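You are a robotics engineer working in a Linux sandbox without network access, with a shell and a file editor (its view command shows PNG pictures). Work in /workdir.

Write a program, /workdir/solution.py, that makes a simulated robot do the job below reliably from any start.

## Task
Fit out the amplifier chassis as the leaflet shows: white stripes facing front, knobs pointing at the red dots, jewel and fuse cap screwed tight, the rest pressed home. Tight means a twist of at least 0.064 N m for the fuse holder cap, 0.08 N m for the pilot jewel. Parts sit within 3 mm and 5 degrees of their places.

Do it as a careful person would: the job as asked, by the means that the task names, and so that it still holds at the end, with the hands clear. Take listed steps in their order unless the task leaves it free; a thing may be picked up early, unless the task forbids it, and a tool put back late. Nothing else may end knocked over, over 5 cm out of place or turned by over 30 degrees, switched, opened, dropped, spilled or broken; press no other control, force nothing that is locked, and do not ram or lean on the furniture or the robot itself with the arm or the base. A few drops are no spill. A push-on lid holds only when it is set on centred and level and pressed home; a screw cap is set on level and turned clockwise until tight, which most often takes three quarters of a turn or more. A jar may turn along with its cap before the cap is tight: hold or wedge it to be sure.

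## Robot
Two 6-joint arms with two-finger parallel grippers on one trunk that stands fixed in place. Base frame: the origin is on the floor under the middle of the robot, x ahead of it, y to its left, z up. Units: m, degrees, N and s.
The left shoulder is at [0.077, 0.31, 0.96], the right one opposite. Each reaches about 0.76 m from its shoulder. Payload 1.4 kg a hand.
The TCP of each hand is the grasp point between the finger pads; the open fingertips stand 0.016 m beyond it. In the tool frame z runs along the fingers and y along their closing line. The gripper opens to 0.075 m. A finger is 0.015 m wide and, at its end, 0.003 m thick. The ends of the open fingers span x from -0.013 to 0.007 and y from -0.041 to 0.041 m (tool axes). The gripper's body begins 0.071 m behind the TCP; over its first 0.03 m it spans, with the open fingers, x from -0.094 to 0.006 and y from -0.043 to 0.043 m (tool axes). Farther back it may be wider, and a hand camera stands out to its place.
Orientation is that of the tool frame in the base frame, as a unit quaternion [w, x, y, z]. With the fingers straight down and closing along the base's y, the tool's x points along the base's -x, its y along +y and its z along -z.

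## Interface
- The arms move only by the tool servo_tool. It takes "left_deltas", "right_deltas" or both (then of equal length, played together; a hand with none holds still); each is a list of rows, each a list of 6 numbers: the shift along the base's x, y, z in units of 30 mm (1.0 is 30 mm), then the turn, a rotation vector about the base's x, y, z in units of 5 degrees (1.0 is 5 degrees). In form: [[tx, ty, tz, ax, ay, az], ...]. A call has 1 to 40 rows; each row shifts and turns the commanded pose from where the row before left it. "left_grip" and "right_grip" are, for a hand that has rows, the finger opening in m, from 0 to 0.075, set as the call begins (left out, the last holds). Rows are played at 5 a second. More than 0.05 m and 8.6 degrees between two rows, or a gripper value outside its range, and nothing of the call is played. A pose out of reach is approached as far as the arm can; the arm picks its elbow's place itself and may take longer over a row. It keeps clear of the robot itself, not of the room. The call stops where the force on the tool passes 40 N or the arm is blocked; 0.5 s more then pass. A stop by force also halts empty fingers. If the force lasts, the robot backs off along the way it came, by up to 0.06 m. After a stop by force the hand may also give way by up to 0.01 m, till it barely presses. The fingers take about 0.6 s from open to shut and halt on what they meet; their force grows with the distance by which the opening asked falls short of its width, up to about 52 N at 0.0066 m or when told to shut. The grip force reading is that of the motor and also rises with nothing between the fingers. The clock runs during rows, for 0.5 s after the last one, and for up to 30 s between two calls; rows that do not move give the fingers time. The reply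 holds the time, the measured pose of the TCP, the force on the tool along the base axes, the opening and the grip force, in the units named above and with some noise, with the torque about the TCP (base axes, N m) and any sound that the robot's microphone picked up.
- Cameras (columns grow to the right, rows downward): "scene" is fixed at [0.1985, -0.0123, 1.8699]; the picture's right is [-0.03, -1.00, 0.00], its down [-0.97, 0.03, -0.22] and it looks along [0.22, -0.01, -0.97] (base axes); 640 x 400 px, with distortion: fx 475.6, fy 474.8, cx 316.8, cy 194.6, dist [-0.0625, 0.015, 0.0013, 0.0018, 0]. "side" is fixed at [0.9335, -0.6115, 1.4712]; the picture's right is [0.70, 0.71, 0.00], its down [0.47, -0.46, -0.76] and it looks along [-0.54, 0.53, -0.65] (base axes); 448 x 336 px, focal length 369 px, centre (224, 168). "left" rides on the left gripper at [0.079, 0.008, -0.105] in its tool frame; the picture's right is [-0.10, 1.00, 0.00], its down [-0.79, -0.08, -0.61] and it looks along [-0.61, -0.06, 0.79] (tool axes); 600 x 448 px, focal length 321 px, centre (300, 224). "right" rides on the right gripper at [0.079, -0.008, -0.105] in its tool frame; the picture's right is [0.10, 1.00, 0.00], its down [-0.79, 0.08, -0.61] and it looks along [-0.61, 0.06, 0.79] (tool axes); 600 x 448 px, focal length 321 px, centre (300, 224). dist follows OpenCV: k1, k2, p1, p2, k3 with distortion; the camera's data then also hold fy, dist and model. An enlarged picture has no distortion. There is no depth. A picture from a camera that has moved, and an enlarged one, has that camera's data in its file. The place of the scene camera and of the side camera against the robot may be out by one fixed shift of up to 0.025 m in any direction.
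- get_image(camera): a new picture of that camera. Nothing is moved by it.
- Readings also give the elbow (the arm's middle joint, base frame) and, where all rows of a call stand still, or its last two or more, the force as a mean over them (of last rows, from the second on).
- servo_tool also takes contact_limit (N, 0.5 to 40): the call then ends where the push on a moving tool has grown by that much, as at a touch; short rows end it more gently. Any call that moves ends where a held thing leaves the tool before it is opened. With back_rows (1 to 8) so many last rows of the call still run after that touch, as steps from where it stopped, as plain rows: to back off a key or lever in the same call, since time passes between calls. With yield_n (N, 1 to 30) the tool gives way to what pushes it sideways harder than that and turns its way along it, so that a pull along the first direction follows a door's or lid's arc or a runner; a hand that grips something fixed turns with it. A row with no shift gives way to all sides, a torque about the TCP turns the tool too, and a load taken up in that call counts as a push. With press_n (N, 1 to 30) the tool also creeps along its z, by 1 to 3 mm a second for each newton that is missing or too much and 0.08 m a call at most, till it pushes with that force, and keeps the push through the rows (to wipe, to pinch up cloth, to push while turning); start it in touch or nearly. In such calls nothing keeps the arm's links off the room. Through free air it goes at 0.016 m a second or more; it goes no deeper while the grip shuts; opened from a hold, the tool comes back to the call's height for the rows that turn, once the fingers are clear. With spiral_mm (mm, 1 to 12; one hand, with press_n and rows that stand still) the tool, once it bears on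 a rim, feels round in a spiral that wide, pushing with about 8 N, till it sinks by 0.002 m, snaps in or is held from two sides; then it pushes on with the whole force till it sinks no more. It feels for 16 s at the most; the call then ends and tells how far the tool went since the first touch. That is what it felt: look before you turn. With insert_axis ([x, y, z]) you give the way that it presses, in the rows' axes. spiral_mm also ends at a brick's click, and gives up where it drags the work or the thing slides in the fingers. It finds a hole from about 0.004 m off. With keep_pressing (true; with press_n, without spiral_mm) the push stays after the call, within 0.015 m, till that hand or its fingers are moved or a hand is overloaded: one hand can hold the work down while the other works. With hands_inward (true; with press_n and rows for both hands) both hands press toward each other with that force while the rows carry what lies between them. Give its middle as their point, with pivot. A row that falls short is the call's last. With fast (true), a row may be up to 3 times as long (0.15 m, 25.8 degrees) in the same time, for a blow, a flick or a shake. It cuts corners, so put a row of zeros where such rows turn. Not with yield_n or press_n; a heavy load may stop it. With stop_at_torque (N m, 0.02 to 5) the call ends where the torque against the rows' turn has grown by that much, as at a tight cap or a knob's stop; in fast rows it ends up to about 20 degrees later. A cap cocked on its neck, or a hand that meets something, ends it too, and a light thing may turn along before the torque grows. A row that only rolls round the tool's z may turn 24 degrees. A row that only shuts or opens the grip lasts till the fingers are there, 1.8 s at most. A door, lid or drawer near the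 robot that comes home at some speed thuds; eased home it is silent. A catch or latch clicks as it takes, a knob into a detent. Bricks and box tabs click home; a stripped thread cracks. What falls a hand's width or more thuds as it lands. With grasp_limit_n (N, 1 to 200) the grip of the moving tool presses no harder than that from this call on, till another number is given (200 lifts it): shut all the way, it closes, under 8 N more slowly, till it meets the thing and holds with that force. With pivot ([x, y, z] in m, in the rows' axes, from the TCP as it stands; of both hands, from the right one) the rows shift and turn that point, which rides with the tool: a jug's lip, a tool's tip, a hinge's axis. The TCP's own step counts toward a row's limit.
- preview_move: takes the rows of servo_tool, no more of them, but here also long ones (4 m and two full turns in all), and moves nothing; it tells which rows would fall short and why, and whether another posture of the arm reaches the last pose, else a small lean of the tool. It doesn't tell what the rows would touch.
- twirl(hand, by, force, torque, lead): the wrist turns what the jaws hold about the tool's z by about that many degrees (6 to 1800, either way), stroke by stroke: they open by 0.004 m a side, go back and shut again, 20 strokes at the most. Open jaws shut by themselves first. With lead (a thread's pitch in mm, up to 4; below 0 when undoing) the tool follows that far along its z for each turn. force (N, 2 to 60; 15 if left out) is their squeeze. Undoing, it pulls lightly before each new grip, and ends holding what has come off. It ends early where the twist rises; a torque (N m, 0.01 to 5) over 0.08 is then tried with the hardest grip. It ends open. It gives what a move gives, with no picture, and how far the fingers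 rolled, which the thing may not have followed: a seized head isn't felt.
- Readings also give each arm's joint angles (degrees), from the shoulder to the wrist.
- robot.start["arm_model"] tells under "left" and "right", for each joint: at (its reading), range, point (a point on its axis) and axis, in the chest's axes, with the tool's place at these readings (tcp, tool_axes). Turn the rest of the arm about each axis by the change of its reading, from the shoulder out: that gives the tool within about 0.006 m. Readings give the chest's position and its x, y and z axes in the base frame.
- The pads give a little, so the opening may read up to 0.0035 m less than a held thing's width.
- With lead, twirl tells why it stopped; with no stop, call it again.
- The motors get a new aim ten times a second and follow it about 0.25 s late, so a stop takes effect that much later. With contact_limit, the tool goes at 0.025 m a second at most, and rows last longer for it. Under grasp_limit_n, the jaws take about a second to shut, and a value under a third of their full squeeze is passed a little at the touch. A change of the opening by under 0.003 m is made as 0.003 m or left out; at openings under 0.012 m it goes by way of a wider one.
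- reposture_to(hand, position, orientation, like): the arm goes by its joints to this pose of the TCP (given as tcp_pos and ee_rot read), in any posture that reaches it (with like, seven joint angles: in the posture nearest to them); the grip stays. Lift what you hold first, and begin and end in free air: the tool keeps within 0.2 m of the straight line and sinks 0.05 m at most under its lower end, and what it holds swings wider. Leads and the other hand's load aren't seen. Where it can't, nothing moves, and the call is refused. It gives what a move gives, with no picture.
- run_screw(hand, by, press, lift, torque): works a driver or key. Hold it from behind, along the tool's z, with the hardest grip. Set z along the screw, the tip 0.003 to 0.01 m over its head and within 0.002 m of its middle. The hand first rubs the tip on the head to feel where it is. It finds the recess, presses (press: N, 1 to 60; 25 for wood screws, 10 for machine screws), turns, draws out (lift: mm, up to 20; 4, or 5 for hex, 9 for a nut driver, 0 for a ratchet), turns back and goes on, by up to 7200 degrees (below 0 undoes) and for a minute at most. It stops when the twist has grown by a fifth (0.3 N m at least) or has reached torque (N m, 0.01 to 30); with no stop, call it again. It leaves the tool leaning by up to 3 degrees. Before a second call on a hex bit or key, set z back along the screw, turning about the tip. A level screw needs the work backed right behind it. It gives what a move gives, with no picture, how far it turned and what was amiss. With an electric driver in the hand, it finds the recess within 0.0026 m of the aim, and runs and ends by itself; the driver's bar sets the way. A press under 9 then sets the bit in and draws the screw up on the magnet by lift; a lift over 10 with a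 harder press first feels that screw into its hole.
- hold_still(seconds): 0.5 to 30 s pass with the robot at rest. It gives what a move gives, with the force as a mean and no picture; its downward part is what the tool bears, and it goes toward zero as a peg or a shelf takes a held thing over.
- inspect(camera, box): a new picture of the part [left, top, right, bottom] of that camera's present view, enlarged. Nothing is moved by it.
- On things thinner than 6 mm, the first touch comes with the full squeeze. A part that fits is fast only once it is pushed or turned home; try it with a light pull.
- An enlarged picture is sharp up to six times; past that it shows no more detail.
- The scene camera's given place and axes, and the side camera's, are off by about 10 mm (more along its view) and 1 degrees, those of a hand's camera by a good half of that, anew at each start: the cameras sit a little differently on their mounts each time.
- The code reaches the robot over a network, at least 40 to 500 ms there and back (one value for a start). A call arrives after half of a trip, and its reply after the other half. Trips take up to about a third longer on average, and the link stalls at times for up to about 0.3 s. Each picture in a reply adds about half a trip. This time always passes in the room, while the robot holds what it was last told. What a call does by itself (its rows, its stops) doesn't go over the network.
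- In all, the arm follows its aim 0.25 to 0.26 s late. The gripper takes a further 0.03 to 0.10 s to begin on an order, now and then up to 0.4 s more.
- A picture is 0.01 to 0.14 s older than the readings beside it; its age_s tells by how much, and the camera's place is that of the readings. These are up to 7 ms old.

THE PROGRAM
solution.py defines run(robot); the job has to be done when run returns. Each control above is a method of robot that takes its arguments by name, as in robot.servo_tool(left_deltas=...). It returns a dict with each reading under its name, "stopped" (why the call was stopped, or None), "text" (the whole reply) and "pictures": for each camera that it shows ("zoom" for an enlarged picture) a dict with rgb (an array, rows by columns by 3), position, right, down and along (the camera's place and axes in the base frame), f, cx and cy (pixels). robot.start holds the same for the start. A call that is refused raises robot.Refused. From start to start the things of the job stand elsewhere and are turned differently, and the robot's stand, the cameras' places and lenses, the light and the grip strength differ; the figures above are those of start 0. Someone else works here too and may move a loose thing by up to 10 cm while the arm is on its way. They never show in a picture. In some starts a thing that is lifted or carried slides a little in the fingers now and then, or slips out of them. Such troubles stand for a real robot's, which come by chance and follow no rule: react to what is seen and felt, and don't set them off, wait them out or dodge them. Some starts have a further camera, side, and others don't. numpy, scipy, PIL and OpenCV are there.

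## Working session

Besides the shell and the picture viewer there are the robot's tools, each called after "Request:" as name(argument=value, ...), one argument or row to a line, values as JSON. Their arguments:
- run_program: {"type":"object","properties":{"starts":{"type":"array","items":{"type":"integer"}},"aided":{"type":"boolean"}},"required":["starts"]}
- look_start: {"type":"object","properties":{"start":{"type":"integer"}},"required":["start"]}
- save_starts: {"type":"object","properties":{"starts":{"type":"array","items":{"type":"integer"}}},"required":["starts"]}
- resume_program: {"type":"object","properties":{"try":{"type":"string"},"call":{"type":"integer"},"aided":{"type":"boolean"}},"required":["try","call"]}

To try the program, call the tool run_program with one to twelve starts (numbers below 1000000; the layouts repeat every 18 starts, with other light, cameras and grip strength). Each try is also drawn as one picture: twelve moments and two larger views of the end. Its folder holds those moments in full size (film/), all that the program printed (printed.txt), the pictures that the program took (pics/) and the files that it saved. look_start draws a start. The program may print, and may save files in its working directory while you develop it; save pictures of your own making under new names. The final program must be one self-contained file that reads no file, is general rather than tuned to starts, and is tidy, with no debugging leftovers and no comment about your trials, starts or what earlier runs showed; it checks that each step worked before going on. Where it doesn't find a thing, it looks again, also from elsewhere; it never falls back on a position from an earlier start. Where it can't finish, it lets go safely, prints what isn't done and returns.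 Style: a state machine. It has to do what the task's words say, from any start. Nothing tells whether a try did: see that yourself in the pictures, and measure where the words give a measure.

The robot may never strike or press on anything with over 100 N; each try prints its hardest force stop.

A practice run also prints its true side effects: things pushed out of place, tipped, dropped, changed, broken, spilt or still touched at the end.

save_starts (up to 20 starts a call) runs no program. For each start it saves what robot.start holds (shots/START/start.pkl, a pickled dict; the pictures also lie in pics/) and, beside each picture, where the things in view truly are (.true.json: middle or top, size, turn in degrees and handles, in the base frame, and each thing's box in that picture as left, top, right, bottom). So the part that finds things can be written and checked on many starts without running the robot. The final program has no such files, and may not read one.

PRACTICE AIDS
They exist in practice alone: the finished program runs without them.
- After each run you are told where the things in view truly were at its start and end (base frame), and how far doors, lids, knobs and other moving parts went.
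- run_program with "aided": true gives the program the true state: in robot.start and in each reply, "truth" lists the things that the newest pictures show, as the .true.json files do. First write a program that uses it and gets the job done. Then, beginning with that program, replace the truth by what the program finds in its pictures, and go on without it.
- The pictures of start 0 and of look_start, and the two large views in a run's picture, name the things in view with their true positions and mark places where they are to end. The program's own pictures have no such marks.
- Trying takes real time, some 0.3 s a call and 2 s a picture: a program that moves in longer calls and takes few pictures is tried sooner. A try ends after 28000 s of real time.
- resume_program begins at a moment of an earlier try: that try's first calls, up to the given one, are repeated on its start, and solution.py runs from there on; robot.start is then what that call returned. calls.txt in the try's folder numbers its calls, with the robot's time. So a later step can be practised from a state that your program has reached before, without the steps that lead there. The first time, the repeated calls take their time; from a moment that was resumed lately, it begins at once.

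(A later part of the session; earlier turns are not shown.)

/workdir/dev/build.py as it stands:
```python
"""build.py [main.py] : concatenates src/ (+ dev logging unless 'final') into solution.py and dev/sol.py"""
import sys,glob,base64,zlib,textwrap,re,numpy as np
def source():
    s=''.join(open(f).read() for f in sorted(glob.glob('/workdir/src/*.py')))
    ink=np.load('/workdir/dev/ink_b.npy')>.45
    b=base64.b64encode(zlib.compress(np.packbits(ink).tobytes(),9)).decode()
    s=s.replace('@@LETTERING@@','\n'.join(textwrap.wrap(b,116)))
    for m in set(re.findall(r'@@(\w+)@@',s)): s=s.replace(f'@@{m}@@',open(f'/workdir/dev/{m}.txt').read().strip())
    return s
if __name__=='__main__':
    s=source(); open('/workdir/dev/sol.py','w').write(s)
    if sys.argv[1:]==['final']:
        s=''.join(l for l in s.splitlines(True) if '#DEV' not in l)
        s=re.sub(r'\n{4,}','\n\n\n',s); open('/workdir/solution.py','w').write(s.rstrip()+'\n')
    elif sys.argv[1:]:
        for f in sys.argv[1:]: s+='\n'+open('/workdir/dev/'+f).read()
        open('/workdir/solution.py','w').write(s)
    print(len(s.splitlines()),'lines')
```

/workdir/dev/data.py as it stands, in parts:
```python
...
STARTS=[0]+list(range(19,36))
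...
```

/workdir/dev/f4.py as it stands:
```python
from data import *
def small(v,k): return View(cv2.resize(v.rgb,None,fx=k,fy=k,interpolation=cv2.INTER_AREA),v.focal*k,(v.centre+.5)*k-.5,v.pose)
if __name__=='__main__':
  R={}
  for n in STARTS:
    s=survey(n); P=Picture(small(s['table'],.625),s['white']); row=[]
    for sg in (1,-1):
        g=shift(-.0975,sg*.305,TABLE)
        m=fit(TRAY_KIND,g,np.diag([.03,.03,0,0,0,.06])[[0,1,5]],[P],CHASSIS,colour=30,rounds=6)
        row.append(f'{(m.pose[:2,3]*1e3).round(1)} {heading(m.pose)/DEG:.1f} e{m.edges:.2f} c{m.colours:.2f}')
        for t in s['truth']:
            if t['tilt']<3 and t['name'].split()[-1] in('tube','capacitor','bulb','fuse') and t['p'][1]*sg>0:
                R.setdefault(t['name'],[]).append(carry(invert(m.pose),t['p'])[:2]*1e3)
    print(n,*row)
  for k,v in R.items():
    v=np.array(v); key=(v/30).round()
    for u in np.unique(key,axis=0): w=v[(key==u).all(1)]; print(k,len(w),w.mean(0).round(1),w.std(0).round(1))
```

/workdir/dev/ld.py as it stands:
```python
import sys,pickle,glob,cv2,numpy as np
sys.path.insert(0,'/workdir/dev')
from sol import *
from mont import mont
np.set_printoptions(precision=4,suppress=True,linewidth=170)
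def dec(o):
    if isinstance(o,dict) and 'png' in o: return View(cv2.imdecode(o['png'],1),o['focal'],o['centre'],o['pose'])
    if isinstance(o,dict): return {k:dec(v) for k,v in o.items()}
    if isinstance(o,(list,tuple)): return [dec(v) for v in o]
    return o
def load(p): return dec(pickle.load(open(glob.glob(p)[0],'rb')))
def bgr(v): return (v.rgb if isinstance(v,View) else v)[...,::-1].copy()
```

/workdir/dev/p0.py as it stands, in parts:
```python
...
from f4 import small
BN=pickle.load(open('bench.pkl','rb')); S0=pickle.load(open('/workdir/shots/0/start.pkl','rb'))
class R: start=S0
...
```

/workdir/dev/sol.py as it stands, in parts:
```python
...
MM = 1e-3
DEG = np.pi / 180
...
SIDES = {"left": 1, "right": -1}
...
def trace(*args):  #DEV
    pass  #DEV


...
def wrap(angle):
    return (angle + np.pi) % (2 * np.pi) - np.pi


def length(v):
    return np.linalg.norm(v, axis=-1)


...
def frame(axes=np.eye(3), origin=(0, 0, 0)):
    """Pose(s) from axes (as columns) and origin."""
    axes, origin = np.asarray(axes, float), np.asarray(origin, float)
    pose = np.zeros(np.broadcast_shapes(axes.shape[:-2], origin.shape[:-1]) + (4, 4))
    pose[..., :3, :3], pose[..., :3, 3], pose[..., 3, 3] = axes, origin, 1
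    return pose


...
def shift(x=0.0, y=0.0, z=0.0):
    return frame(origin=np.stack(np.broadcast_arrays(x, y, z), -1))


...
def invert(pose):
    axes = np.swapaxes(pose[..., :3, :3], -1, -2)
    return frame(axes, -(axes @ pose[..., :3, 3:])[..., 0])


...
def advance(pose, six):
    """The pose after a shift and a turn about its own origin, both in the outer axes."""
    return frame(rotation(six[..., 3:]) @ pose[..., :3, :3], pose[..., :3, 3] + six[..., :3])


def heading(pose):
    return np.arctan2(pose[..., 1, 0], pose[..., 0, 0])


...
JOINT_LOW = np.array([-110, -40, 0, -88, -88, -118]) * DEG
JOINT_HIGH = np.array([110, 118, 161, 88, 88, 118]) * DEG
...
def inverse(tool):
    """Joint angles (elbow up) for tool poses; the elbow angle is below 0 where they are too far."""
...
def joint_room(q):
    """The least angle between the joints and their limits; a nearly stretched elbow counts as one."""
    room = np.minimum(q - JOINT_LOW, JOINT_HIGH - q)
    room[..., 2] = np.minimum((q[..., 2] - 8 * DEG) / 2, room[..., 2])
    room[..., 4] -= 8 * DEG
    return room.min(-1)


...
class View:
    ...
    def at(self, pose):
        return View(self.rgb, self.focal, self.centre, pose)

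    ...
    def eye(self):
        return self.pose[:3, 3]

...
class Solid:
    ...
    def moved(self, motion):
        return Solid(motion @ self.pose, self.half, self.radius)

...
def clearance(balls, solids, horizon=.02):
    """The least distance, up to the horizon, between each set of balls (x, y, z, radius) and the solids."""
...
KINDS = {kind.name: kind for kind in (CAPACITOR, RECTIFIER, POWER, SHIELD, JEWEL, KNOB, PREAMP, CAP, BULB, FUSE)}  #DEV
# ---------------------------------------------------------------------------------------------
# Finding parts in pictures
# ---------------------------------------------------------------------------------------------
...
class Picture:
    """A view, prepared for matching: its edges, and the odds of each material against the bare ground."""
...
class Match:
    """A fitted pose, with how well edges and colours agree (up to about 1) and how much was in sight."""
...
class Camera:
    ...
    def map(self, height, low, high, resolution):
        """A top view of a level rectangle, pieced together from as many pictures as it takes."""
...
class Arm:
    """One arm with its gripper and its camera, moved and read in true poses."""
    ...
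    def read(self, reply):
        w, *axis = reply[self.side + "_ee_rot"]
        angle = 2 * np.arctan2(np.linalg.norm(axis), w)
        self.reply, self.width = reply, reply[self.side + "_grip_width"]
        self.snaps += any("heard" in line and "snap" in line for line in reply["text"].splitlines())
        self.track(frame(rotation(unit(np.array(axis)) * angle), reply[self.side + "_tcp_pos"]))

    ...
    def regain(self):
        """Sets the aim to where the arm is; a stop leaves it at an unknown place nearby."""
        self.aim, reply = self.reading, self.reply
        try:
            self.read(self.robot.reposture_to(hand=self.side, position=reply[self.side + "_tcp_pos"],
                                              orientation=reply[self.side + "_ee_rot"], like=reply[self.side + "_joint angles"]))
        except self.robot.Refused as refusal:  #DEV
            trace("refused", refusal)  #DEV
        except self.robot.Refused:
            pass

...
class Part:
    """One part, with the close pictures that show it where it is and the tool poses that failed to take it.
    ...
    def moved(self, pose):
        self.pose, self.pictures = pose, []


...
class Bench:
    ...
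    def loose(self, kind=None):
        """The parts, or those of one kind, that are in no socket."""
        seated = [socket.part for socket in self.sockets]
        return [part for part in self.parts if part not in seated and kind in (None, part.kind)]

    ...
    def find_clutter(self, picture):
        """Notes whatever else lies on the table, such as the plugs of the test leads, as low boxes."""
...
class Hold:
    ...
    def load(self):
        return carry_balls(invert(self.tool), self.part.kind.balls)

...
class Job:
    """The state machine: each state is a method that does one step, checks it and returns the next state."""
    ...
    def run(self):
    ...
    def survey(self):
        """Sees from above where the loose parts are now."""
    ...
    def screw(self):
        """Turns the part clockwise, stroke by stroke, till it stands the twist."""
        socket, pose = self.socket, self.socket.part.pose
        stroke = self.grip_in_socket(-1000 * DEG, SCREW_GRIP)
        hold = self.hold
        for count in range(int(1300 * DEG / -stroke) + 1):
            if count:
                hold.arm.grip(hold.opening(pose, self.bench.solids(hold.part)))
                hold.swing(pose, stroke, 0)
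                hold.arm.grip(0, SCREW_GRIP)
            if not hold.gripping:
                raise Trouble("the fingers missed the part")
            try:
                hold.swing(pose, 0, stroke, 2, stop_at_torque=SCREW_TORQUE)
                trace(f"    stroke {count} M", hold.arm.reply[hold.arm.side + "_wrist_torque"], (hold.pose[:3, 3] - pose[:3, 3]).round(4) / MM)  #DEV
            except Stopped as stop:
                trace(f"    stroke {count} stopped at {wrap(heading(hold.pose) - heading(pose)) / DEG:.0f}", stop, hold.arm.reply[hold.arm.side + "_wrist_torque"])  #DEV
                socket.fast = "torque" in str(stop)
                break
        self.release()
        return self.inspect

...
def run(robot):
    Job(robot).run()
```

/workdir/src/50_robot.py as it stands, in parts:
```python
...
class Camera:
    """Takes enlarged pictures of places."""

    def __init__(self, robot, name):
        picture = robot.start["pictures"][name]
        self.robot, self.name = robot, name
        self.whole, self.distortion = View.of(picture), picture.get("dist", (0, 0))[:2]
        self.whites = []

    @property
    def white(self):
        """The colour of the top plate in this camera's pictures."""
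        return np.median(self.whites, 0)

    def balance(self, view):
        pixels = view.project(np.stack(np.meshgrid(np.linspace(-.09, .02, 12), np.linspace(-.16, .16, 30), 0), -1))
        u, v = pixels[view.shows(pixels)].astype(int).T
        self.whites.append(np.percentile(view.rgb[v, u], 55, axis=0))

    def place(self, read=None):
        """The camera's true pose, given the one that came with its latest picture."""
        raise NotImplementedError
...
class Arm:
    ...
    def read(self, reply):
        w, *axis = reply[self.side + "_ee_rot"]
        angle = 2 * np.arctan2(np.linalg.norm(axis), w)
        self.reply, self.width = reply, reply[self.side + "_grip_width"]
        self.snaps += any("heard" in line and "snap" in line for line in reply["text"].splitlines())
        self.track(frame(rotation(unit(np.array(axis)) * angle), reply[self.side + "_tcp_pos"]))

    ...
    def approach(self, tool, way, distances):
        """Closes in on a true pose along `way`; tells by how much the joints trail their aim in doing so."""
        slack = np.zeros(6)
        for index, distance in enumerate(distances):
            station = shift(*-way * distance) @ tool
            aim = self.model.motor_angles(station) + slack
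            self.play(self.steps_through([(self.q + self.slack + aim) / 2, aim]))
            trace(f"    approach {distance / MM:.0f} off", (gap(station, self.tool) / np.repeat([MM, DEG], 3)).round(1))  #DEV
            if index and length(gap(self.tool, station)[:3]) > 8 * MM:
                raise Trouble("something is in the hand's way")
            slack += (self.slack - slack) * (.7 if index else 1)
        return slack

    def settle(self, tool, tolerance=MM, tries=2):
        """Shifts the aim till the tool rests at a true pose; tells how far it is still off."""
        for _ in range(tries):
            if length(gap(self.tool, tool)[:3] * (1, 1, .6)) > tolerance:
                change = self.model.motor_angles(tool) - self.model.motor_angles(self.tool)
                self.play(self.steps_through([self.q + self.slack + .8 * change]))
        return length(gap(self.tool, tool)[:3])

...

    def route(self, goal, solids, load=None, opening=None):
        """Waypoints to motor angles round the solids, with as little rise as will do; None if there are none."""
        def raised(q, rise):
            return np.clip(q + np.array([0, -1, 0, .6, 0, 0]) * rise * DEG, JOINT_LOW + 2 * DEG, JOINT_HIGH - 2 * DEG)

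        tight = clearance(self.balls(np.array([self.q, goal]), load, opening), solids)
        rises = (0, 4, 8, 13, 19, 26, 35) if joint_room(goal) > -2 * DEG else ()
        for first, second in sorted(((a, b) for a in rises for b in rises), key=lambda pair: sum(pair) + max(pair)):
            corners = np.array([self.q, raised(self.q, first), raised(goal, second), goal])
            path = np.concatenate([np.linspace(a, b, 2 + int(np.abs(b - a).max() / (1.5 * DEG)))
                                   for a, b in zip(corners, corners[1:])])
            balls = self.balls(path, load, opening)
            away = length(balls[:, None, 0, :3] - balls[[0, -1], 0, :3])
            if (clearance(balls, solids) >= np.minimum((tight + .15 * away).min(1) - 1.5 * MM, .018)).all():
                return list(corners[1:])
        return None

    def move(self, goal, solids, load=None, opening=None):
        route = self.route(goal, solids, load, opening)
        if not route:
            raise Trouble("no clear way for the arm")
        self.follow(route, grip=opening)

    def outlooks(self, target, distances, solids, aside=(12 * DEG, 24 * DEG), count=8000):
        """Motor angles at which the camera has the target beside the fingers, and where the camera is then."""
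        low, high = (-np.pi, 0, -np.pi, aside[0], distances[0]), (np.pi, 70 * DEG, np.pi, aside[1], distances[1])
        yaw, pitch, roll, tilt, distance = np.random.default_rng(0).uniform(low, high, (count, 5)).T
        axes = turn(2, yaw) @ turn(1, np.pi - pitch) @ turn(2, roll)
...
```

```bash
cd /workdir/dev && export OMP_NUM_THREADS=1 OPENBLAS_NUM_THREADS=1 && cat > mock.py <<'E'
"kinematic dry run of the job: no vision, perfect arm"
from data import *
import sol, traceback, collections
from multiprocessing import Pool
from scipy.spatial.transform import Rotation as Rot
cv2.setNumThreads(1)
from f4 import small
BN=pickle.load(open('bench.pkl','rb')); S0=pickle.load(open('/workdir/shots/0/start.pkl','rb'))
class Mock:
    class Refused(Exception): pass
    def __init__(s):
        s.start=S0; s.n=0; s.t=0; s.w={k:.075 for k in SIDES}; s.aim={}; s.turned=0
        for k in SIDES:
            w,*v=S0[k+'_ee_rot']; s.aim[k]=frame(Rot.from_quat([*v,w]).as_matrix(),S0[k+'_tcp_pos'])
    def reply(s,text='',stopped=None):
        s.n+=1; r=dict(text=text,stopped=stopped,t=s.t)
        for k in SIDES:
            x=Rot.from_matrix(s.aim[k][:3,:3]).as_quat(); r[k+'_ee_rot']=[x[3],*x[:3]]; r[k+'_tcp_pos']=s.aim[k][:3,3]; r[k+'_grip_width']=s.w[k]; r[k+'_joint angles']=[0]*7; r[k+'_wrist_torque']=[0,0,0]
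        return r
    def servo_tool(s,**o):
        stop=None
        for k in SIDES:
            if k+'_deltas' in o:
                rows=np.array(o[k+'_deltas'])*Arm.ROW; m=3 if o.get('fast') else 1
                assert len(rows)<=40 and length(rows[:,:3]).max()<.05*m and length(rows[:,3:]).max()<8.6*DEG*m
                for r in rows: s.aim[k]=advance(s.aim[k],r)
                s.t+=.2*len(rows)+.7
                q=inverse(invert(shift(.06,.3*SIDES[k],.96))@s.aim[k])
                if joint_room(q)<-1*DEG and not o.get('fast'): sol.trace('!! limit',k,(q/DEG).round())
                if k+'_grip' in o: s.w[k]=o[k+'_grip'] or (s.job.hold.width-.001 if s.job.hold else 0); s.t+=.5
                if 'stop_at_torque' in o:
                    s.turned+=abs(rows[:,5].sum())
                    if s.turned>1075*DEG: stop='torque'; s.turned=0
        return s.reply('heard: snap' if o.get('fast') else '',stop)
    def reposture_to(s,**o): return s.reply()
    def inspect(s,camera,box):
        s.t+=.2; p=dict(S0['pictures'][camera])
        if camera in SIDES:
            a=s.job.arms[list(SIDES).index(camera)]; T=s.aim[camera]@a.model.nominal_mount
            p.update(position=T[:3,3],right=T[:3,0],down=T[:3,1],along=T[:3,2])
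        r=s.reply(); r['pictures']=dict(zoom=p); return r
def one(n):
    s=survey(n); R=Mock(); J=R.job=Job(R); B=J.bench; log=[]; sol.trace=lambda *a:log.append(' '.join(map(str,a))); rng=np.random.default_rng(n)
    true=shift(-.585,-s['yc'],-.797)
    J.scene.pose=true@J.scene.whole.pose; J.scene.register=lambda L:True; J.scene.map=lambda *a:s['table']
    for c in (J.scene,*[a.camera for a in J.arms]): c.whites=[s['white']]
    J.lettering.refine=lambda v,*a:(v.pose,np.eye(6)*1e-8,30); J.lettering.locate=J.lettering.refine
    B.trays=BN[n]['trays']; B.parts=[Part(KINDS[k],p) for k,p in BN[n]['parts']]; B.find_clutter(Picture(small(s['table'],.625),s['white']))
    B.find_trays=B.find_clutter=lambda p:None; mem={}
    def update(p):
        for part in B.loose():
            if part.pose is None and part in mem: part.moved(mem.pop(part))
    B.update=update
    pd=sol.plan_drag
    def drag(arms,g,part,b):
        r=pd(arms,g,part,b)
        if r: mem[part]=shift(*r[2]*.92)@part.pose
        return r
    sol.plan_drag=drag
    good=lambda p:Match(p,1,.5,.5,1)
    sol.fit=lambda kind,g,*a,**k:good(g); B.refit=lambda part,pics:good(part.pose); B.search=lambda *a:None
    seen={}
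    def st(kind,pose,*a):
        if J.socket not in seen: seen[J.socket]=1; a=rng.uniform(-3.1,3.1); return wrap(a-heading(pose)) if abs(a)<1.2 else None
        return 0 if J.stripe_seen else rng.uniform(-1,1)
    sol.stripe_turn=st
    t0=time.process_time()
    try: J.run()
    except Exception: log.append('!!'+traceback.format_exc())
    sol.plan_drag=pd
    T=collections.Counter(); last=None
    for l in log:
        if l.startswith('=='):
            t=float(l.split('t=')[1])
            if last: T[last[0]]+=t-last[1]
            last=l.split()[1],t
    out=[]; cur=''
    for l in log:
        if l.startswith('=='): cur=l
        if VERB: out.append(l)
        elif l.startswith('!!'): out.append(f'   {cur} {l}')
    return out[:400 if VERB else 8]+[f'{n} t={R.t:.0f} calls {R.n} cpu {time.process_time()-t0:.0f} '+' '.join(f'{k}:{v:.0f}' for k,v in T.items())]
VERB='-v' in sys.argv
if __name__=='__main__':
    for o in Pool(2).map(one,[int(a) for a in sys.argv[1:] if a!='-v'] or STARTS,1): print('\n'.join(o))
E
timeout 500 python3 mock.py 0 19
```

```text
Not done: rectifier tube, power tube, power tube, preamp tube, preamp tube, preamp tube, tube shield, tube shield, tube shield, pilot bulb, mains fuse, can capacitor, pilot jewel, fuse holder cap, pointer knob, pointer knob, pointer knob
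Not done: rectifier tube, power tube, power tube, preamp tube, preamp tube, preamp tube, tube shield, tube shield, tube shield, pilot bulb, mains fuse, can capacitor, pilot jewel, fuse holder cap, pointer knob, pointer knob, pointer knob
   == seat rectifier tube #67 t=120 !! Trouble the part does not go in #118
   == seat rectifier tube #138 t=238 !! Trouble the part does not go in #189
   == seat rectifier tube #209 t=356 !! Trouble the part does not go in #260
   == seat rectifier tube #280 t=474 !! Trouble the part does not go in #331
   == seat rectifier tube #351 t=592 !! Trouble the part does not go in #402
   == seat rectifier tube #422 t=710 !! Trouble the part does not go in #473
   == seat rectifier tube #493 t=828 !! Trouble the part does not go in #544
   == seat rectifier tube #564 t=946 !! Trouble the part does not go in #615
0 t=1167 calls 697 cpu 20 calibrate:73 survey:63 choose:0 pick:146 put_down:118 seat:616 recover:48
   == seat rectifier tube #67 t=120 !! Trouble the part does not go in #118
   == seat rectifier tube #138 t=240 !! Trouble the part does not go in #189
   == seat rectifier tube #209 t=358 !! Trouble the part does not go in #260
   == seat rectifier tube #280 t=475 !! Trouble the part does not go in #331
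   == seat rectifier tube #351 t=593 !! Trouble the part does not go in #402
   == seat rectifier tube #422 t=711 !! Trouble the part does not go in #473
   == seat rectifier tube #493 t=829 !! Trouble the part does not go in #544
   == seat rectifier tube #564 t=947 !! Trouble the part does not go in #615
19 t=1167 calls 697 cpu 20 calibrate:74 survey:61 choose:3 pick:144 put_down:122 seat:612 recover:48
```

```bash
cd /workdir/dev && export OMP_NUM_THREADS=1 OPENBLAS_NUM_THREADS=1 && sed -i 's/^BN=pickle/sol.STIFFNESS=sol.STIFFNESS*30\nBN=pickle/' mock.py && timeout 500 python3 mock.py 0 -v | head -70 | cut -c1-170
```

```text
== calibrate rectifier tube #0 t=0
  cal left 1 [-37.  47.  34.  71.  21.  81.] [-0.  0. -0.  0.  0. -0.]
  cal left 2 [-35.  36.  47.  65.  11.  83.] [ 0.  0. -0.  0.  0. -0.]
  cal left 3 [-42.  36.  51.  58.  22.  27.] [ 0. -0. -0. -0. -0.  0.]
  cal left 4 [-23.  23.  78.  30.  -8.  11.] [ 0. -0. -0. -0.  0. -0.]
  cal left 5 [ -7.  38.  64.  48. -33. -89.] [ 0.  0. -0. -0.  0.  0.]
  cal left 6 [-55.  28.  69.  55.  44. -91.] [ 0. -0.  0.  0. -0.  0.]
  cal left 7 [-41.  -3. 118.   5.  25. -60.] [ 0. -0. -0. -0. -0.  0.]
  cal left 8 [-48.   1. 115.   9.  29.  92.] [-0.  0.  0.  0. -0.  0.]
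  cal left 9 [-15.   2. 106.  19. -18.  89.] [-0.  0.  0. -0.  0.  0.]
  cal right 1 [ 49.  45.  30.  72. -28. -70.] [-0. -0.  0.  0.  0. -0.]
  cal right 2 [ 54.  48.  39.  61. -27. -91.] [ 0.  0.  0.  0. -0.  0.]
  cal right 3 [ 59.  45.  52.  51. -46. -41.] [ 0. -0. -0.  0. -0. -0.]
  cal right 4 [ 56.  19.  87.  27. -35. -73.] [ 0.  0.  0.  0. -0.  0.]
  cal right 5 [ 22.  22.  78.  33.  26. -91.] [ 0. -0. -0. -0.  0. -0.]
  cal right 6 [26. 21. 81. 30. 16. 56.] [-0.  0.  0. -0. -0. -0.]
  cal right 7 [ 8. 58. 25. 73. 46. 34.] [-0. -0.  0.  0. -0.  0.]
  cal right 8 [33. 43. 28. 74.  1. 92.] [-0.  0. -0. -0.  0. -0.]
  cal right 9 [ 55.  28.  67.  45. -35.  86.] [-0. -0. -0. -0.  0. -0.]
== survey rectifier tube #40 t=73
== choose rectifier tube #40 t=73
plan rectifier tube [-169.  423.  -39.] left slant 90 tool [-1.  0. 83.] roll -0.00 start 0.33 total 3.10 via [-210.  -50.  -40.] [-0.9 -0.5  0. ]
== pick rectifier tube #41 t=73
    approach 36 off [-0.3  0.5  0.  -0.   0.   0.1]
    approach 23 off [-0.3  0.5  0.  -0.   0.   0.1]
    approach 11 off [-0.3  0.5  0.  -0.   0.   0.1]
    approach 0 off [-0.3  0.5  0.  -0.   0.   0.1]
  grip 35.8 of 36.8 off [-0.3  0.5  0.  -0.   0.   0.1]
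== put_down rectifier tube #49 t=84
    approach 20 off [ 0.4  0.5 -0.  -0.   0.   0.1]
    approach 11 off [ 0.4  0.5 -0.  -0.   0.   0.1]
    approach 4 off [ 0.4  0.5 -0.  -0.   0.   0.1]
    approach 0 off [ 0.4  0.5 -0.  -0.   0.   0.1]
    approach -2 off [ 0.4  0.5 -0.  -0.   0.   0.1]
== survey rectifier tube #57 t=98
== choose rectifier tube #58 t=105
plan rectifier tube [-210.  -50.  -40.] left slant 49 tool [-1.  0. 84.] roll 0.00 start 0.10 total 0.60 direct
== pick rectifier tube #59 t=105
    approach 36 off [-0.6 -0.4 -0.1 -0.   0.  -0.1]
    approach 23 off [-0.6 -0.4 -0.1 -0.   0.  -0.1]
    approach 11 off [-0.6 -0.5 -0.1 -0.   0.  -0.1]
    approach 0 off [-0.6 -0.5 -0.1 -0.   0.  -0.1]
  grip 35.8 of 36.8 off [-0.6 -0.5 -0.1 -0.   0.  -0.1]
== seat rectifier tube #67 t=120
  bearings left 30 [0. 0. 0. 0. 0. 0.]
  bearings right 30 [0. 0. 0. 0. 0. 0.]
    approach 13 off [-0.3 -0.9  0.   0.  -0.  -0.1]
    approach 7 off [-0.3 -0.9  0.   0.  -0.  -0.1]
    approach 4 off [-0.3 -0.9  0.   0.  -0.  -0.1]
  felt [ 2.1 -1.7  9.4]
    sink 1.5 N [ 0.5 -1.2  5.3]
    sink 1.5 N [-0.3 -0.9  1.9]
== inspect rectifier tube #85 t=148
  bearings left 30 [0. 0. 0. 0. 0. 0.]
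  angle 48.7
== fasten rectifier tube #88 t=150
  stroke -49 of -49 left slant 42 [-0.  0. 59.]
    approach 36 off [-0.3 -0.9  0.   0.  -0.  -0.1]
    approach 23 off [-0.3 -0.9  0.   0.  -0.  -0.1]
    approach 11 off [-0.3 -0.9  0.   0.  -0.  -0.1]
    approach 0 off [-0.3 -0.9  0.   0.  -0.  -0.1]
  grip 35.8 of 36.8 off [-0.3 -0.9  0.   0.  -0.  -0.1]
    twist left 0.1
  shove 16 lean [0. 0.] give [0.  0.2 0.1 0.4 0.1 0. ] room 13
    pressed z 1.1
== inspect rectifier tube #99 t=169
  bearings left 30 [0. 0. 0. 0. 0. 0.]
  angle 0.0
== tick_off rectifier tube #102 t=172
== survey power tube #102 t=172
```

```bash
cd /workdir && python3 - <<'E'
def sub(f,a,b):
    s=open(f).read(); assert a in s,(f,a); open(f,'w').write(s.replace(a,b))
f='src/50_robot.py'
sub(f,'''    @property
    def slack(self):
        """How far the joints rest off their aim."""
        return inverse(invert(self.origin) @ self.aim) - self.q
''','''    @property
    def aimed(self):
        return inverse(invert(self.origin) @ self.aim)
''')
sub(f,'[(self.q + self.slack + aim) / 2, aim]','[(self.aimed + aim) / 2, aim]')
sub(f,'slack += (self.slack - slack) *','slack += (self.aimed - self.q + self.lag - slack) *')
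sub(f,'[self.q + self.slack + .8 * change]','[self.aimed + .8 * change]')
E
python3 dev/build.py; cd dev; export OMP_NUM_THREADS=1 OPENBLAS_NUM_THREADS=1; timeout 570 python3 mock.py 2>&1 | cut -c1-220
```

```text
2209 lines
Not done: rectifier tube, power tube, power tube, preamp tube, preamp tube, preamp tube, tube shield, tube shield, tube shield, pilot bulb, mains fuse, can capacitor, pilot jewel, fuse holder cap, pointer knob, pointer k
   == seat power tube #113 t=189 !!Traceback (most recent call last):
  File "/workdir/dev/mock.py", line 69, in one
    try: J.run()
         ~~~~~^^
  File "/workdir/dev/sol.py", line 1835, in run
    state = state()
  File "/workdir/dev/sol.py", line 2085, in seat
    self.take_bearings(each)
    ~~~~~~~~~~~~~~~~~~^^^^^^
  File "/workdir/dev/sol.py", line 1880, in take_bearings
    arm.sight(view, found := self.lettering.refine(view, (.005, .02), False))
    ~~~~~~~~~^^^^^^^^^^^^^^^^^^^^^^^^^^^^^^^^^^^^^^^^^^^^^^^^^^^^^^^^^^^^^^^^
  File "/workdir/dev/sol.py", line 1296, in sight
    self.camera.balance(view.at(found[0]))
    ~~~~~~~~~~~~~~~~~~~^^^^^^^^^^^^^^^^^^^
  File "/workdir/dev/sol.py", line 1029, in balance
    self.whites.append(np.percentile(view.rgb[v, u], 55, axis=0))
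                       ~~~~~~~~~~~~~^^^^^^^^^^^^^^^^^^^^^^^^^^^^
    return _quantile_unchecked(
        a, q, axis, out, overwrite_input, method, keepdims, weights)
    return _ureduce(a,
                    func=_quantile_ureduce_func,
    ...<5 lines>...
                    overwrite_input=overwrite_input,
                    method=method)
    r = func(a, **kwargs)
    result = _quantile(arr,
                       quantiles=q,
    ...<2 lines>...
                       out=out,
                       weights=wgt)
    previous = arr[previous_indexes]
               ~~~^^^^^^^^^^^^^^^^^^
IndexError: index 0 is out of bounds for axis 0 with size 0

0 t=198 calls 116 cpu 6 calibrate:73 survey:12 choose:0 pick:38 put_down:14 seat:28 inspect:5 fasten:19 tick_off:0
   == seat power tube #113 t=191 !!Traceback (most recent call last):
  File "/workdir/dev/mock.py", line 69, in one
    try: J.run()
         ~~~~~^^
  File "/workdir/dev/sol.py", line 1835, in run
    state = state()
  File "/workdir/dev/sol.py", line 2085, in seat
    self.take_bearings(each)
    ~~~~~~~~~~~~~~~~~~^^^^^^
  File "/workdir/dev/sol.py", line 1880, in take_bearings
    arm.sight(view, found := self.lettering.refine(view, (.005, .02), False))
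    ~~~~~~~~~^^^^^^^^^^^^^^^^^^^^^^^^^^^^^^^^^^^^^^^^^^^^^^^^^^^^^^^^^^^^^^^^
  File "/workdir/dev/sol.py", line 1296, in sight
    self.camera.balance(view.at(found[0]))
    ~~~~~~~~~~~~~~~~~~~^^^^^^^^^^^^^^^^^^^
  File "/workdir/dev/sol.py", line 1029, in balance
    self.whites.append(np.percentile(view.rgb[v, u], 55, axis=0))
                       ~~~~~~~~~~~~~^^^^^^^^^^^^^^^^^^^^^^^^^^^^
    return _quantile_unchecked(
        a, q, axis, out, overwrite_input, method, keepdims, weights)
    return _ureduce(a,
                    func=_quantile_ureduce_func,
    ...<5 lines>...
                    overwrite_input=overwrite_input,
                    method=method)
    r = func(a, **kwargs)
    result = _quantile(arr,
                       quantiles=q,
    ...<2 lines>...
                       out=out,
                       weights=wgt)
    previous = arr[previous_indexes]
               ~~~^^^^^^^^^^^^^^^^^^
IndexError: index 0 is out of bounds for axis 0 with size 0

19 t=200 calls 116 cpu 6 calibrate:74 survey:11 choose:1 pick:37 put_down:14 seat:28 inspect:5 fasten:21 tick_off:0
   == pick rectifier tube #41 t=75 !! Trouble no clear way for the arm #41
   == pick rectifier tube #41 t=75 !! Trouble no clear way for the arm #41
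   == pick rectifier tube #41 t=75 !! Trouble no clear way for the arm #41
   == pick rectifier tube #41 t=75 !! Trouble no clear way for the arm #41
   == pick rectifier tube #41 t=75 !! Trouble no clear way for the arm #41
   == pick rectifier tube #41 t=75 !! Trouble no clear way for the arm #41
   == pick rectifier tube #41 t=75 !! Trouble no clear way for the arm #41
   == pick rectifier tube #41 t=75 !! Trouble no clear way for the arm #41
20 t=75 calls 41 cpu 9 calibrate:75 survey:0 choose:0 pick:0 recover:0
   == seat rectifier tube #67 t=116 !!Traceback (most recent call last):
  File "/workdir/dev/mock.py", line 69, in one
    try: J.run()
         ~~~~~^^
  File "/workdir/dev/sol.py", line 1835, in run
    state = state()
  File "/workdir/dev/sol.py", line 2085, in seat
    self.take_bearings(each)
    ~~~~~~~~~~~~~~~~~~^^^^^^
  File "/workdir/dev/sol.py", line 1880, in take_bearings
    arm.sight(view, found := self.lettering.refine(view, (.005, .02), False))
    ~~~~~~~~~^^^^^^^^^^^^^^^^^^^^^^^^^^^^^^^^^^^^^^^^^^^^^^^^^^^^^^^^^^^^^^^^
  File "/workdir/dev/sol.py", line 1296, in sight
    self.camera.balance(view.at(found[0]))
    ~~~~~~~~~~~~~~~~~~~^^^^^^^^^^^^^^^^^^^
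  File "/workdir/dev/sol.py", line 1029, in balance
    self.whites.append(np.percentile(view.rgb[v, u], 55, axis=0))
                       ~~~~~~~~~~~~~^^^^^^^^^^^^^^^^^^^^^^^^^^^^
    return _quantile_unchecked(
        a, q, axis, out, overwrite_input, method, keepdims, weights)
    return _ureduce(a,
                    func=_quantile_ureduce_func,
    ...<5 lines>...
                    overwrite_input=overwrite_input,
                    method=method)
    r = func(a, **kwargs)
    result = _quantile(arr,
                       quantiles=q,
    ...<2 lines>...
                       out=out,
                       weights=wgt)
    previous = arr[previous_indexes]
               ~~~^^^^^^^^^^^^^^^^^^
IndexError: index 0 is out of bounds for axis 0 with size 0

21 t=126 calls 70 cpu 3 calibrate:73 survey:5 choose:0 pick:26 put_down:12
   == seat power tube #95 t=151 !!Traceback (most recent call last):
  File "/workdir/dev/mock.py", line 69, in one
    try: J.run()
         ~~~~~^^
  File "/workdir/dev/sol.py", line 1835, in run
    state = state()
  File "/workdir/dev/sol.py", line 2085, in seat
    self.take_bearings(each)
    ~~~~~~~~~~~~~~~~~~^^^^^^
  File "/workdir/dev/sol.py", line 1880, in take_bearings
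    arm.sight(view, found := self.lettering.refine(view, (.005, .02), False))
    ~~~~~~~~~^^^^^^^^^^^^^^^^^^^^^^^^^^^^^^^^^^^^^^^^^^^^^^^^^^^^^^^^^^^^^^^^
  File "/workdir/dev/sol.py", line 1296, in sight
    self.camera.balance(view.at(found[0]))
    ~~~~~~~~~~~~~~~~~~~^^^^^^^^^^^^^^^^^^^
  File "/workdir/dev/sol.py", line 1029, in balance
    self.whites.append(np.percentile(view.rgb[v, u], 55, axis=0))
                       ~~~~~~~~~~~~~^^^^^^^^^^^^^^^^^^^^^^^^^^^^
    return _quantile_unchecked(
        a, q, axis, out, overwrite_input, method, keepdims, weights)
    return _ureduce(a,
                    func=_quantile_ureduce_func,
    ...<5 lines>...
                    overwrite_input=overwrite_input,
                    method=method)
    r = func(a, **kwargs)
    result = _quantile(arr,
                       quantiles=q,
    ...<2 lines>...
                       out=out,
                       weights=wgt)
    previous = arr[previous_indexes]
               ~~~^^^^^^^^^^^^^^^^^^
IndexError: index 0 is out of bounds for axis 0 with size 0

22 t=160 calls 98 cpu 4 calibrate:73 survey:5 choose:0 pick:24 seat:25 inspect:3 fasten:21 tick_off:0
   == inspect rectifier tube #80 t=131 !! Trouble no place to look from #80
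   == fasten rectifier tube #84 t=141 !! Trouble no clear way for the arm #84
   == fasten rectifier tube #88 t=150 !! Trouble no clear way for the arm #88
   == fasten rectifier tube #92 t=159 !! Trouble no clear way for the arm #92
   == fasten rectifier tube #96 t=168 !! Trouble no clear way for the arm #96
   == fasten rectifier tube #100 t=177 !! Trouble no clear way for the arm #100
   == fasten rectifier tube #104 t=186 !! Trouble no clear way for the arm #104
   == fasten rectifier tube #108 t=195 !! Trouble no clear way for the arm #108
23 t=226 calls 121 cpu 12 calibrate:73 survey:41 choose:0 pick:12 seat:25 inspect:53 fasten:18 recover:0
   == seat rectifier tube #67 t=121 !!Traceback (most recent call last):
  File "/workdir/dev/mock.py", line 69, in one
    try: J.run()
         ~~~~~^^
  File "/workdir/dev/sol.py", line 1835, in run
    state = state()
  File "/workdir/dev/sol.py", line 2085, in seat
    self.take_bearings(each)
    ~~~~~~~~~~~~~~~~~~^^^^^^
  File "/workdir/dev/sol.py", line 1880, in take_bearings
    arm.sight(view, found := self.lettering.refine(view, (.005, .02), False))
    ~~~~~~~~~^^^^^^^^^^^^^^^^^^^^^^^^^^^^^^^^^^^^^^^^^^^^^^^^^^^^^^^^^^^^^^^^
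  File "/workdir/dev/sol.py", line 1296, in sight
    self.camera.balance(view.at(found[0]))
    ~~~~~~~~~~~~~~~~~~~^^^^^^^^^^^^^^^^^^^
  File "/workdir/dev/sol.py", line 1029, in balance
    self.whites.append(np.percentile(view.rgb[v, u], 55, axis=0))
                       ~~~~~~~~~~~~~^^^^^^^^^^^^^^^^^^^^^^^^^^^^
    return _quantile_unchecked(
        a, q, axis, out, overwrite_input, method, keepdims, weights)
    return _ureduce(a,
                    func=_quantile_ureduce_func,
    ...<5 lines>...
                    overwrite_input=overwrite_input,
                    method=method)
    r = func(a, **kwargs)
    result = _quantile(arr,
                       quantiles=q,
    ...<2 lines>...
                       out=out,
                       weights=wgt)
    previous = arr[previous_indexes]
               ~~~^^^^^^^^^^^^^^^^^^
IndexError: index 0 is out of bounds for axis 0 with size 0

24 t=132 calls 70 cpu 3 calibrate:78 survey:6 choose:1 pick:24 put_down:12
   == inspect rectifier tube #98 t=168 !! Trouble no place to look from #98
   == seat power tube #126 t=213 !!Traceback (most recent call last):
  File "/workdir/dev/mock.py", line 69, in one
    try: J.run()
         ~~~~~^^
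  File "/workdir/dev/sol.py", line 1835, in run
    state = state()
  File "/workdir/dev/sol.py", line 2085, in seat
    self.take_bearings(each)
    ~~~~~~~~~~~~~~~~~~^^^^^^
  File "/workdir/dev/sol.py", line 1880, in take_bearings
    arm.sight(view, found := self.lettering.refine(view, (.005, .02), False))
    ~~~~~~~~~^^^^^^^^^^^^^^^^^^^^^^^^^^^^^^^^^^^^^^^^^^^^^^^^^^^^^^^^^^^^^^^^
  File "/workdir/dev/sol.py", line 1296, in sight
    self.camera.balance(view.at(found[0]))
    ~~~~~~~~~~~~~~~~~~~^^^^^^^^^^^^^^^^^^^
  File "/workdir/dev/sol.py", line 1029, in balance
    self.whites.append(np.percentile(view.rgb[v, u], 55, axis=0))
                       ~~~~~~~~~~~~~^^^^^^^^^^^^^^^^^^^^^^^^^^^^
    return _quantile_unchecked(
        a, q, axis, out, overwrite_input, method, keepdims, weights)
    return _ureduce(a,
                    func=_quantile_ureduce_func,
    ...<5 lines>...
< truncated lines 252-398 >
...502 !! Trouble no clear way for the arm #310
   == pick preamp tube #310 t=502 !! Trouble no clear way for the arm #310
   == pick preamp tube #310 t=502 !! Trouble no clear way for the arm #310
29 t=502 calls 310 cpu 21 calibrate:75 survey:35 choose:2 pick:91 seat:131 inspect:15 fasten:129 tick_off:0 put_down:24 recover:0
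   == seat power tube #107 t=176 !!Traceback (most recent call last):
  File "/workdir/dev/mock.py", line 69, in one
    try: J.run()
         ~~~~~^^
  File "/workdir/dev/sol.py", line 1835, in run
    state = state()
  File "/workdir/dev/sol.py", line 2085, in seat
    self.take_bearings(each)
    ~~~~~~~~~~~~~~~~~~^^^^^^
  File "/workdir/dev/sol.py", line 1880, in take_bearings
    arm.sight(view, found := self.lettering.refine(view, (.005, .02), False))
    ~~~~~~~~~^^^^^^^^^^^^^^^^^^^^^^^^^^^^^^^^^^^^^^^^^^^^^^^^^^^^^^^^^^^^^^^^
  File "/workdir/dev/sol.py", line 1296, in sight
    self.camera.balance(view.at(found[0]))
    ~~~~~~~~~~~~~~~~~~~^^^^^^^^^^^^^^^^^^^
  File "/workdir/dev/sol.py", line 1029, in balance
    self.whites.append(np.percentile(view.rgb[v, u], 55, axis=0))
                       ~~~~~~~~~~~~~^^^^^^^^^^^^^^^^^^^^^^^^^^^^
    return _quantile_unchecked(
        a, q, axis, out, overwrite_input, method, keepdims, weights)
    return _ureduce(a,
                    func=_quantile_ureduce_func,
    ...<5 lines>...
                    overwrite_input=overwrite_input,
                    method=method)
    r = func(a, **kwargs)
    result = _quantile(arr,
                       quantiles=q,
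    ...<2 lines>...
                       out=out,
                       weights=wgt)
    previous = arr[previous_indexes]
               ~~~^^^^^^^^^^^^^^^^^^
IndexError: index 0 is out of bounds for axis 0 with size 0

30 t=185 calls 111 cpu 4 calibrate:75 survey:6 choose:0 pick:28 seat:26 inspect:5 fasten:36 tick_off:0
   == inspect rectifier tube #98 t=165 !! Trouble no place to look from #98
   == seat power tube #126 t=209 !!Traceback (most recent call last):
  File "/workdir/dev/mock.py", line 69, in one
    try: J.run()
         ~~~~~^^
  File "/workdir/dev/sol.py", line 1835, in run
    state = state()
  File "/workdir/dev/sol.py", line 2085, in seat
    self.take_bearings(each)
    ~~~~~~~~~~~~~~~~~~^^^^^^
  File "/workdir/dev/sol.py", line 1880, in take_bearings
    arm.sight(view, found := self.lettering.refine(view, (.005, .02), False))
    ~~~~~~~~~^^^^^^^^^^^^^^^^^^^^^^^^^^^^^^^^^^^^^^^^^^^^^^^^^^^^^^^^^^^^^^^^
  File "/workdir/dev/sol.py", line 1296, in sight
    self.camera.balance(view.at(found[0]))
    ~~~~~~~~~~~~~~~~~~~^^^^^^^^^^^^^^^^^^^
  File "/workdir/dev/sol.py", line 1029, in balance
    self.whites.append(np.percentile(view.rgb[v, u], 55, axis=0))
                       ~~~~~~~~~~~~~^^^^^^^^^^^^^^^^^^^^^^^^^^^^
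    return _quantile_unchecked(
        a, q, axis, out, overwrite_input, method, keepdims, weights)
    return _ureduce(a,
                    func=_quantile_ureduce_func,
    ...<5 lines>...
                    overwrite_input=overwrite_input,
                    method=method)
    r = func(a, **kwargs)
    result = _quantile(arr,
                       quantiles=q,
    ...<2 lines>...
                       out=out,
                       weights=wgt)
    previous = arr[previous_indexes]
               ~~~^^^^^^^^^^^^^^^^^^
IndexError: index 0 is out of bounds for axis 0 with size 0

31 t=218 calls 129 cpu 7 calibrate:73 survey:15 choose:0 pick:38 put_down:13 seat:27 inspect:9 fasten:34 recover:0 tick_off:0
   == inspect rectifier tube #98 t=166 !! Trouble no place to look from #98
   == seat power tube #126 t=213 !!Traceback (most recent call last):
  File "/workdir/dev/mock.py", line 69, in one
    try: J.run()
         ~~~~~^^
  File "/workdir/dev/sol.py", line 1835, in run
    state = state()
  File "/workdir/dev/sol.py", line 2085, in seat
    self.take_bearings(each)
    ~~~~~~~~~~~~~~~~~~^^^^^^
  File "/workdir/dev/sol.py", line 1880, in take_bearings
    arm.sight(view, found := self.lettering.refine(view, (.005, .02), False))
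    ~~~~~~~~~^^^^^^^^^^^^^^^^^^^^^^^^^^^^^^^^^^^^^^^^^^^^^^^^^^^^^^^^^^^^^^^^
  File "/workdir/dev/sol.py", line 1296, in sight
    self.camera.balance(view.at(found[0]))
    ~~~~~~~~~~~~~~~~~~~^^^^^^^^^^^^^^^^^^^
  File "/workdir/dev/sol.py", line 1029, in balance
    self.whites.append(np.percentile(view.rgb[v, u], 55, axis=0))
                       ~~~~~~~~~~~~~^^^^^^^^^^^^^^^^^^^^^^^^^^^^
    return _quantile_unchecked(
        a, q, axis, out, overwrite_input, method, keepdims, weights)
    return _ureduce(a,
                    func=_quantile_ureduce_func,
    ...<5 lines>...
                    overwrite_input=overwrite_input,
                    method=method)
    r = func(a, **kwargs)
    result = _quantile(arr,
                       quantiles=q,
    ...<2 lines>...
                       out=out,
                       weights=wgt)
    previous = arr[previous_indexes]
               ~~~^^^^^^^^^^^^^^^^^^
IndexError: index 0 is out of bounds for axis 0 with size 0

32 t=221 calls 129 cpu 7 calibrate:73 survey:15 choose:0 pick:40 put_down:13 seat:27 inspect:10 fasten:35 recover:0 tick_off:0
   == seat power tube #113 t=184 !!Traceback (most recent call last):
  File "/workdir/dev/mock.py", line 69, in one
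    try: J.run()
         ~~~~~^^
  File "/workdir/dev/sol.py", line 1835, in run
    state = state()
  File "/workdir/dev/sol.py", line 2085, in seat
    self.take_bearings(each)
    ~~~~~~~~~~~~~~~~~~^^^^^^
  File "/workdir/dev/sol.py", line 1880, in take_bearings
    arm.sight(view, found := self.lettering.refine(view, (.005, .02), False))
    ~~~~~~~~~^^^^^^^^^^^^^^^^^^^^^^^^^^^^^^^^^^^^^^^^^^^^^^^^^^^^^^^^^^^^^^^^
  File "/workdir/dev/sol.py", line 1296, in sight
    self.camera.balance(view.at(found[0]))
    ~~~~~~~~~~~~~~~~~~~^^^^^^^^^^^^^^^^^^^
  File "/workdir/dev/sol.py", line 1029, in balance
    self.whites.append(np.percentile(view.rgb[v, u], 55, axis=0))
                       ~~~~~~~~~~~~~^^^^^^^^^^^^^^^^^^^^^^^^^^^^
    return _quantile_unchecked(
        a, q, axis, out, overwrite_input, method, keepdims, weights)
    return _ureduce(a,
                    func=_quantile_ureduce_func,
    ...<5 lines>...
                    overwrite_input=overwrite_input,
                    method=method)
    r = func(a, **kwargs)
    result = _quantile(arr,
                       quantiles=q,
    ...<2 lines>...
                       out=out,
                       weights=wgt)
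    previous = arr[previous_indexes]
               ~~~^^^^^^^^^^^^^^^^^^
IndexError: index 0 is out of bounds for axis 0 with size 0

33 t=192 calls 116 cpu 5 calibrate:73 survey:9 choose:2 pick:37 put_down:12 seat:28 inspect:4 fasten:19 tick_off:0
   == inspect rectifier tube #98 t=165 !! Trouble no place to look from #98
   == seat power tube #138 t=226 !!Traceback (most recent call last):
  File "/workdir/dev/mock.py", line 69, in one
    try: J.run()
         ~~~~~^^
  File "/workdir/dev/sol.py", line 1835, in run
    state = state()
  File "/workdir/dev/sol.py", line 2085, in seat
    self.take_bearings(each)
    ~~~~~~~~~~~~~~~~~~^^^^^^
  File "/workdir/dev/sol.py", line 1880, in take_bearings
    arm.sight(view, found := self.lettering.refine(view, (.005, .02), False))
    ~~~~~~~~~^^^^^^^^^^^^^^^^^^^^^^^^^^^^^^^^^^^^^^^^^^^^^^^^^^^^^^^^^^^^^^^^
  File "/workdir/dev/sol.py", line 1296, in sight
    self.camera.balance(view.at(found[0]))
    ~~~~~~~~~~~~~~~~~~~^^^^^^^^^^^^^^^^^^^
  File "/workdir/dev/sol.py", line 1029, in balance
    self.whites.append(np.percentile(view.rgb[v, u], 55, axis=0))
                       ~~~~~~~~~~~~~^^^^^^^^^^^^^^^^^^^^^^^^^^^^
    return _quantile_unchecked(
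        a, q, axis, out, overwrite_input, method, keepdims, weights)
    return _ureduce(a,
                    func=_quantile_ureduce_func,
    ...<5 lines>...
                    overwrite_input=overwrite_input,
                    method=method)
    r = func(a, **kwargs)
    result = _quantile(arr,
                       quantiles=q,
    ...<2 lines>...
                       out=out,
                       weights=wgt)
    previous = arr[previous_indexes]
               ~~~^^^^^^^^^^^^^^^^^^
IndexError: index 0 is out of bounds for axis 0 with size 0

34 t=235 calls 141 cpu 7 calibrate:73 survey:15 choose:0 pick:39 put_down:12 seat:28 inspect:11 fasten:48 recover:0 tick_off:0
   == seat power tube #157 t=259 !!Traceback (most recent call last):
  File "/workdir/dev/mock.py", line 69, in one
    try: J.run()
         ~~~~~^^
  File "/workdir/dev/sol.py", line 1835, in run
    state = state()
  File "/workdir/dev/sol.py", line 2085, in seat
    self.take_bearings(each)
    ~~~~~~~~~~~~~~~~~~^^^^^^
  File "/workdir/dev/sol.py", line 1880, in take_bearings
    arm.sight(view, found := self.lettering.refine(view, (.005, .02), False))
    ~~~~~~~~~^^^^^^^^^^^^^^^^^^^^^^^^^^^^^^^^^^^^^^^^^^^^^^^^^^^^^^^^^^^^^^^^
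  File "/workdir/dev/sol.py", line 1296, in sight
    self.camera.balance(view.at(found[0]))
    ~~~~~~~~~~~~~~~~~~~^^^^^^^^^^^^^^^^^^^
  File "/workdir/dev/sol.py", line 1029, in balance
    self.whites.append(np.percentile(view.rgb[v, u], 55, axis=0))
                       ~~~~~~~~~~~~~^^^^^^^^^^^^^^^^^^^^^^^^^^^^
    return _quantile_unchecked(
        a, q, axis, out, overwrite_input, method, keepdims, weights)
    return _ureduce(a,
                    func=_quantile_ureduce_func,
    ...<5 lines>...
                    overwrite_input=overwrite_input,
                    method=method)
    r = func(a, **kwargs)
    result = _quantile(arr,
                       quantiles=q,
    ...<2 lines>...
                       out=out,
                       weights=wgt)
    previous = arr[previous_indexes]
               ~~~^^^^^^^^^^^^^^^^^^
IndexError: index 0 is out of bounds for axis 0 with size 0

35 t=270 calls 160 cpu 8 calibrate:75 survey:15 choose:1 pick:54 put_down:13 seat:54 inspect:9 fasten:38 tick_off:0
```

```bash
cd /workdir && python3 - <<'E'
def sub(f,a,b):
    s=open(f).read(); assert a in s,(f,a); open(f,'w').write(s.replace(a,b))
f='src/50_robot.py'
s=open(f).read()
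a=s.index('    def route(self, goal'); b=s.index('    def move(self, goal')
s=s[:a]+'''    def route(self, goal, solids, load=None, opening=None):
        """Waypoints to motor angles that keep off the solids, the more so the farther from both ends; or None."""
        ends = self.balls(np.array([self.q, goal]), load, opening)
        tight = clearance(ends, solids)

        def clear(start, end):
            balls = self.balls(np.linspace(start, end, 2 + int(np.abs(end - start).max() / (1.5 * DEG))), load, opening)
            away = length(balls[:, None, 0, :3] - ends[:, 0, :3])
            return (clearance(balls, solids) >= np.minimum((tight + .15 * away).min(1) - 1.5 * MM, .018)).all()

        def travel(vias):
            return np.abs(np.diff([self.q, *vias, goal], axis=0) * (1, 1, 1, .7, .7, .4)).sum()

        if joint_room(goal) < -2 * DEG:
            return None
        rises = np.outer((0, 4, 8, 13, 19, 26, 35), (0, -1, 0, .6, 0, 0))
        swerves = np.random.default_rng(0).normal((0, -15, 10, 5, 0, 0), (8, 10, 15, 15, 12, 8), (40, 6))
        for detours in (rises[:1], rises, np.vstack([rises, swerves])):
            firsts, lasts = ([via for via in np.clip(end + detours * DEG, JOINT_LOW + DEG, JOINT_HIGH - DEG) if clear(end, via)]
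                             for end in (self.q, goal))
            pairs = sorted(((first, last) for first in firsts for last in lasts), key=travel)
            for first, last in pairs[:50] + pairs[50::8]:
                if clear(first, last):
                    return [first, last, goal]
        return None

'''+s[b:]
s=s.replace('''            self.camera.balance(view.at(found[0]))
''','''            if found[2] >= 24:
                self.camera.balance(view.at(found[0]))
''') if False else s
open(f,'w').write(s)
sub(f,'''        self.whites.append(np.percentile(view.rgb[v, u], 55, axis=0))''','''        if len(u) > 100 and len(self.whites) < 9:
            self.whites.append(np.percentile(view.rgb[v, u], 55, axis=0))''')
sub('dev/mock.py',"log.append('!!'+traceback.format_exc())","log.append('!!'+traceback.format_exc()[-500:])")
sub('dev/mock.py',"out[:400 if VERB else 8]","out[:4000 if VERB else 3]")
sub('dev/mock.py',"def one(n):\n","def one(n):\n    sol.print=lambda *a:None\n")
sub('dev/mock.py',"f'{n} t={R.t:.0f}","f'{n} done {sum(s.done for s in B.sockets)} t={R.t:.0f}")
E
python3 dev/build.py; cd dev; export OMP_NUM_THREADS=1 OPENBLAS_NUM_THREADS=1; timeout 570 python3 mock.py 0 20 23 29 2>&1 | cut -c1-220 | tail -30
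```

```text
2219 lines
0 done 17 t=1664 calls 984 cpu 44 calibrate:73 survey:108 choose:3 pick:266 put_down:52 seat:558 inspect:37 fasten:358 tick_off:0 screw:204
20 done 17 t=1637 calls 979 cpu 46 calibrate:75 survey:104 choose:4 pick:262 seat:559 inspect:34 fasten:340 tick_off:0 put_down:52 screw:203
23 done 17 t=1663 calls 972 cpu 46 calibrate:73 survey:108 choose:5 pick:273 seat:558 inspect:37 fasten:352 tick_off:0 put_down:52 screw:201
29 done 17 t=1641 calls 979 cpu 44 calibrate:75 survey:102 choose:4 pick:258 seat:563 inspect:34 fasten:347 tick_off:0 put_down:50 screw:204
```

```bash
cd /workdir && cat > dev/only.py <<'E'
ONLY={0:[0,1],19:[3,6],22:[9,12],24:[10,13],25:[11,14],26:[14,15,16]}
E
python3 dev/build.py log.py only.py; cd dev; export OMP_NUM_THREADS=1 OPENBLAS_NUM_THREADS=1; nohup nice python3 mock.py > mock.out 2>&1 &
```

```text
2269 lines
```

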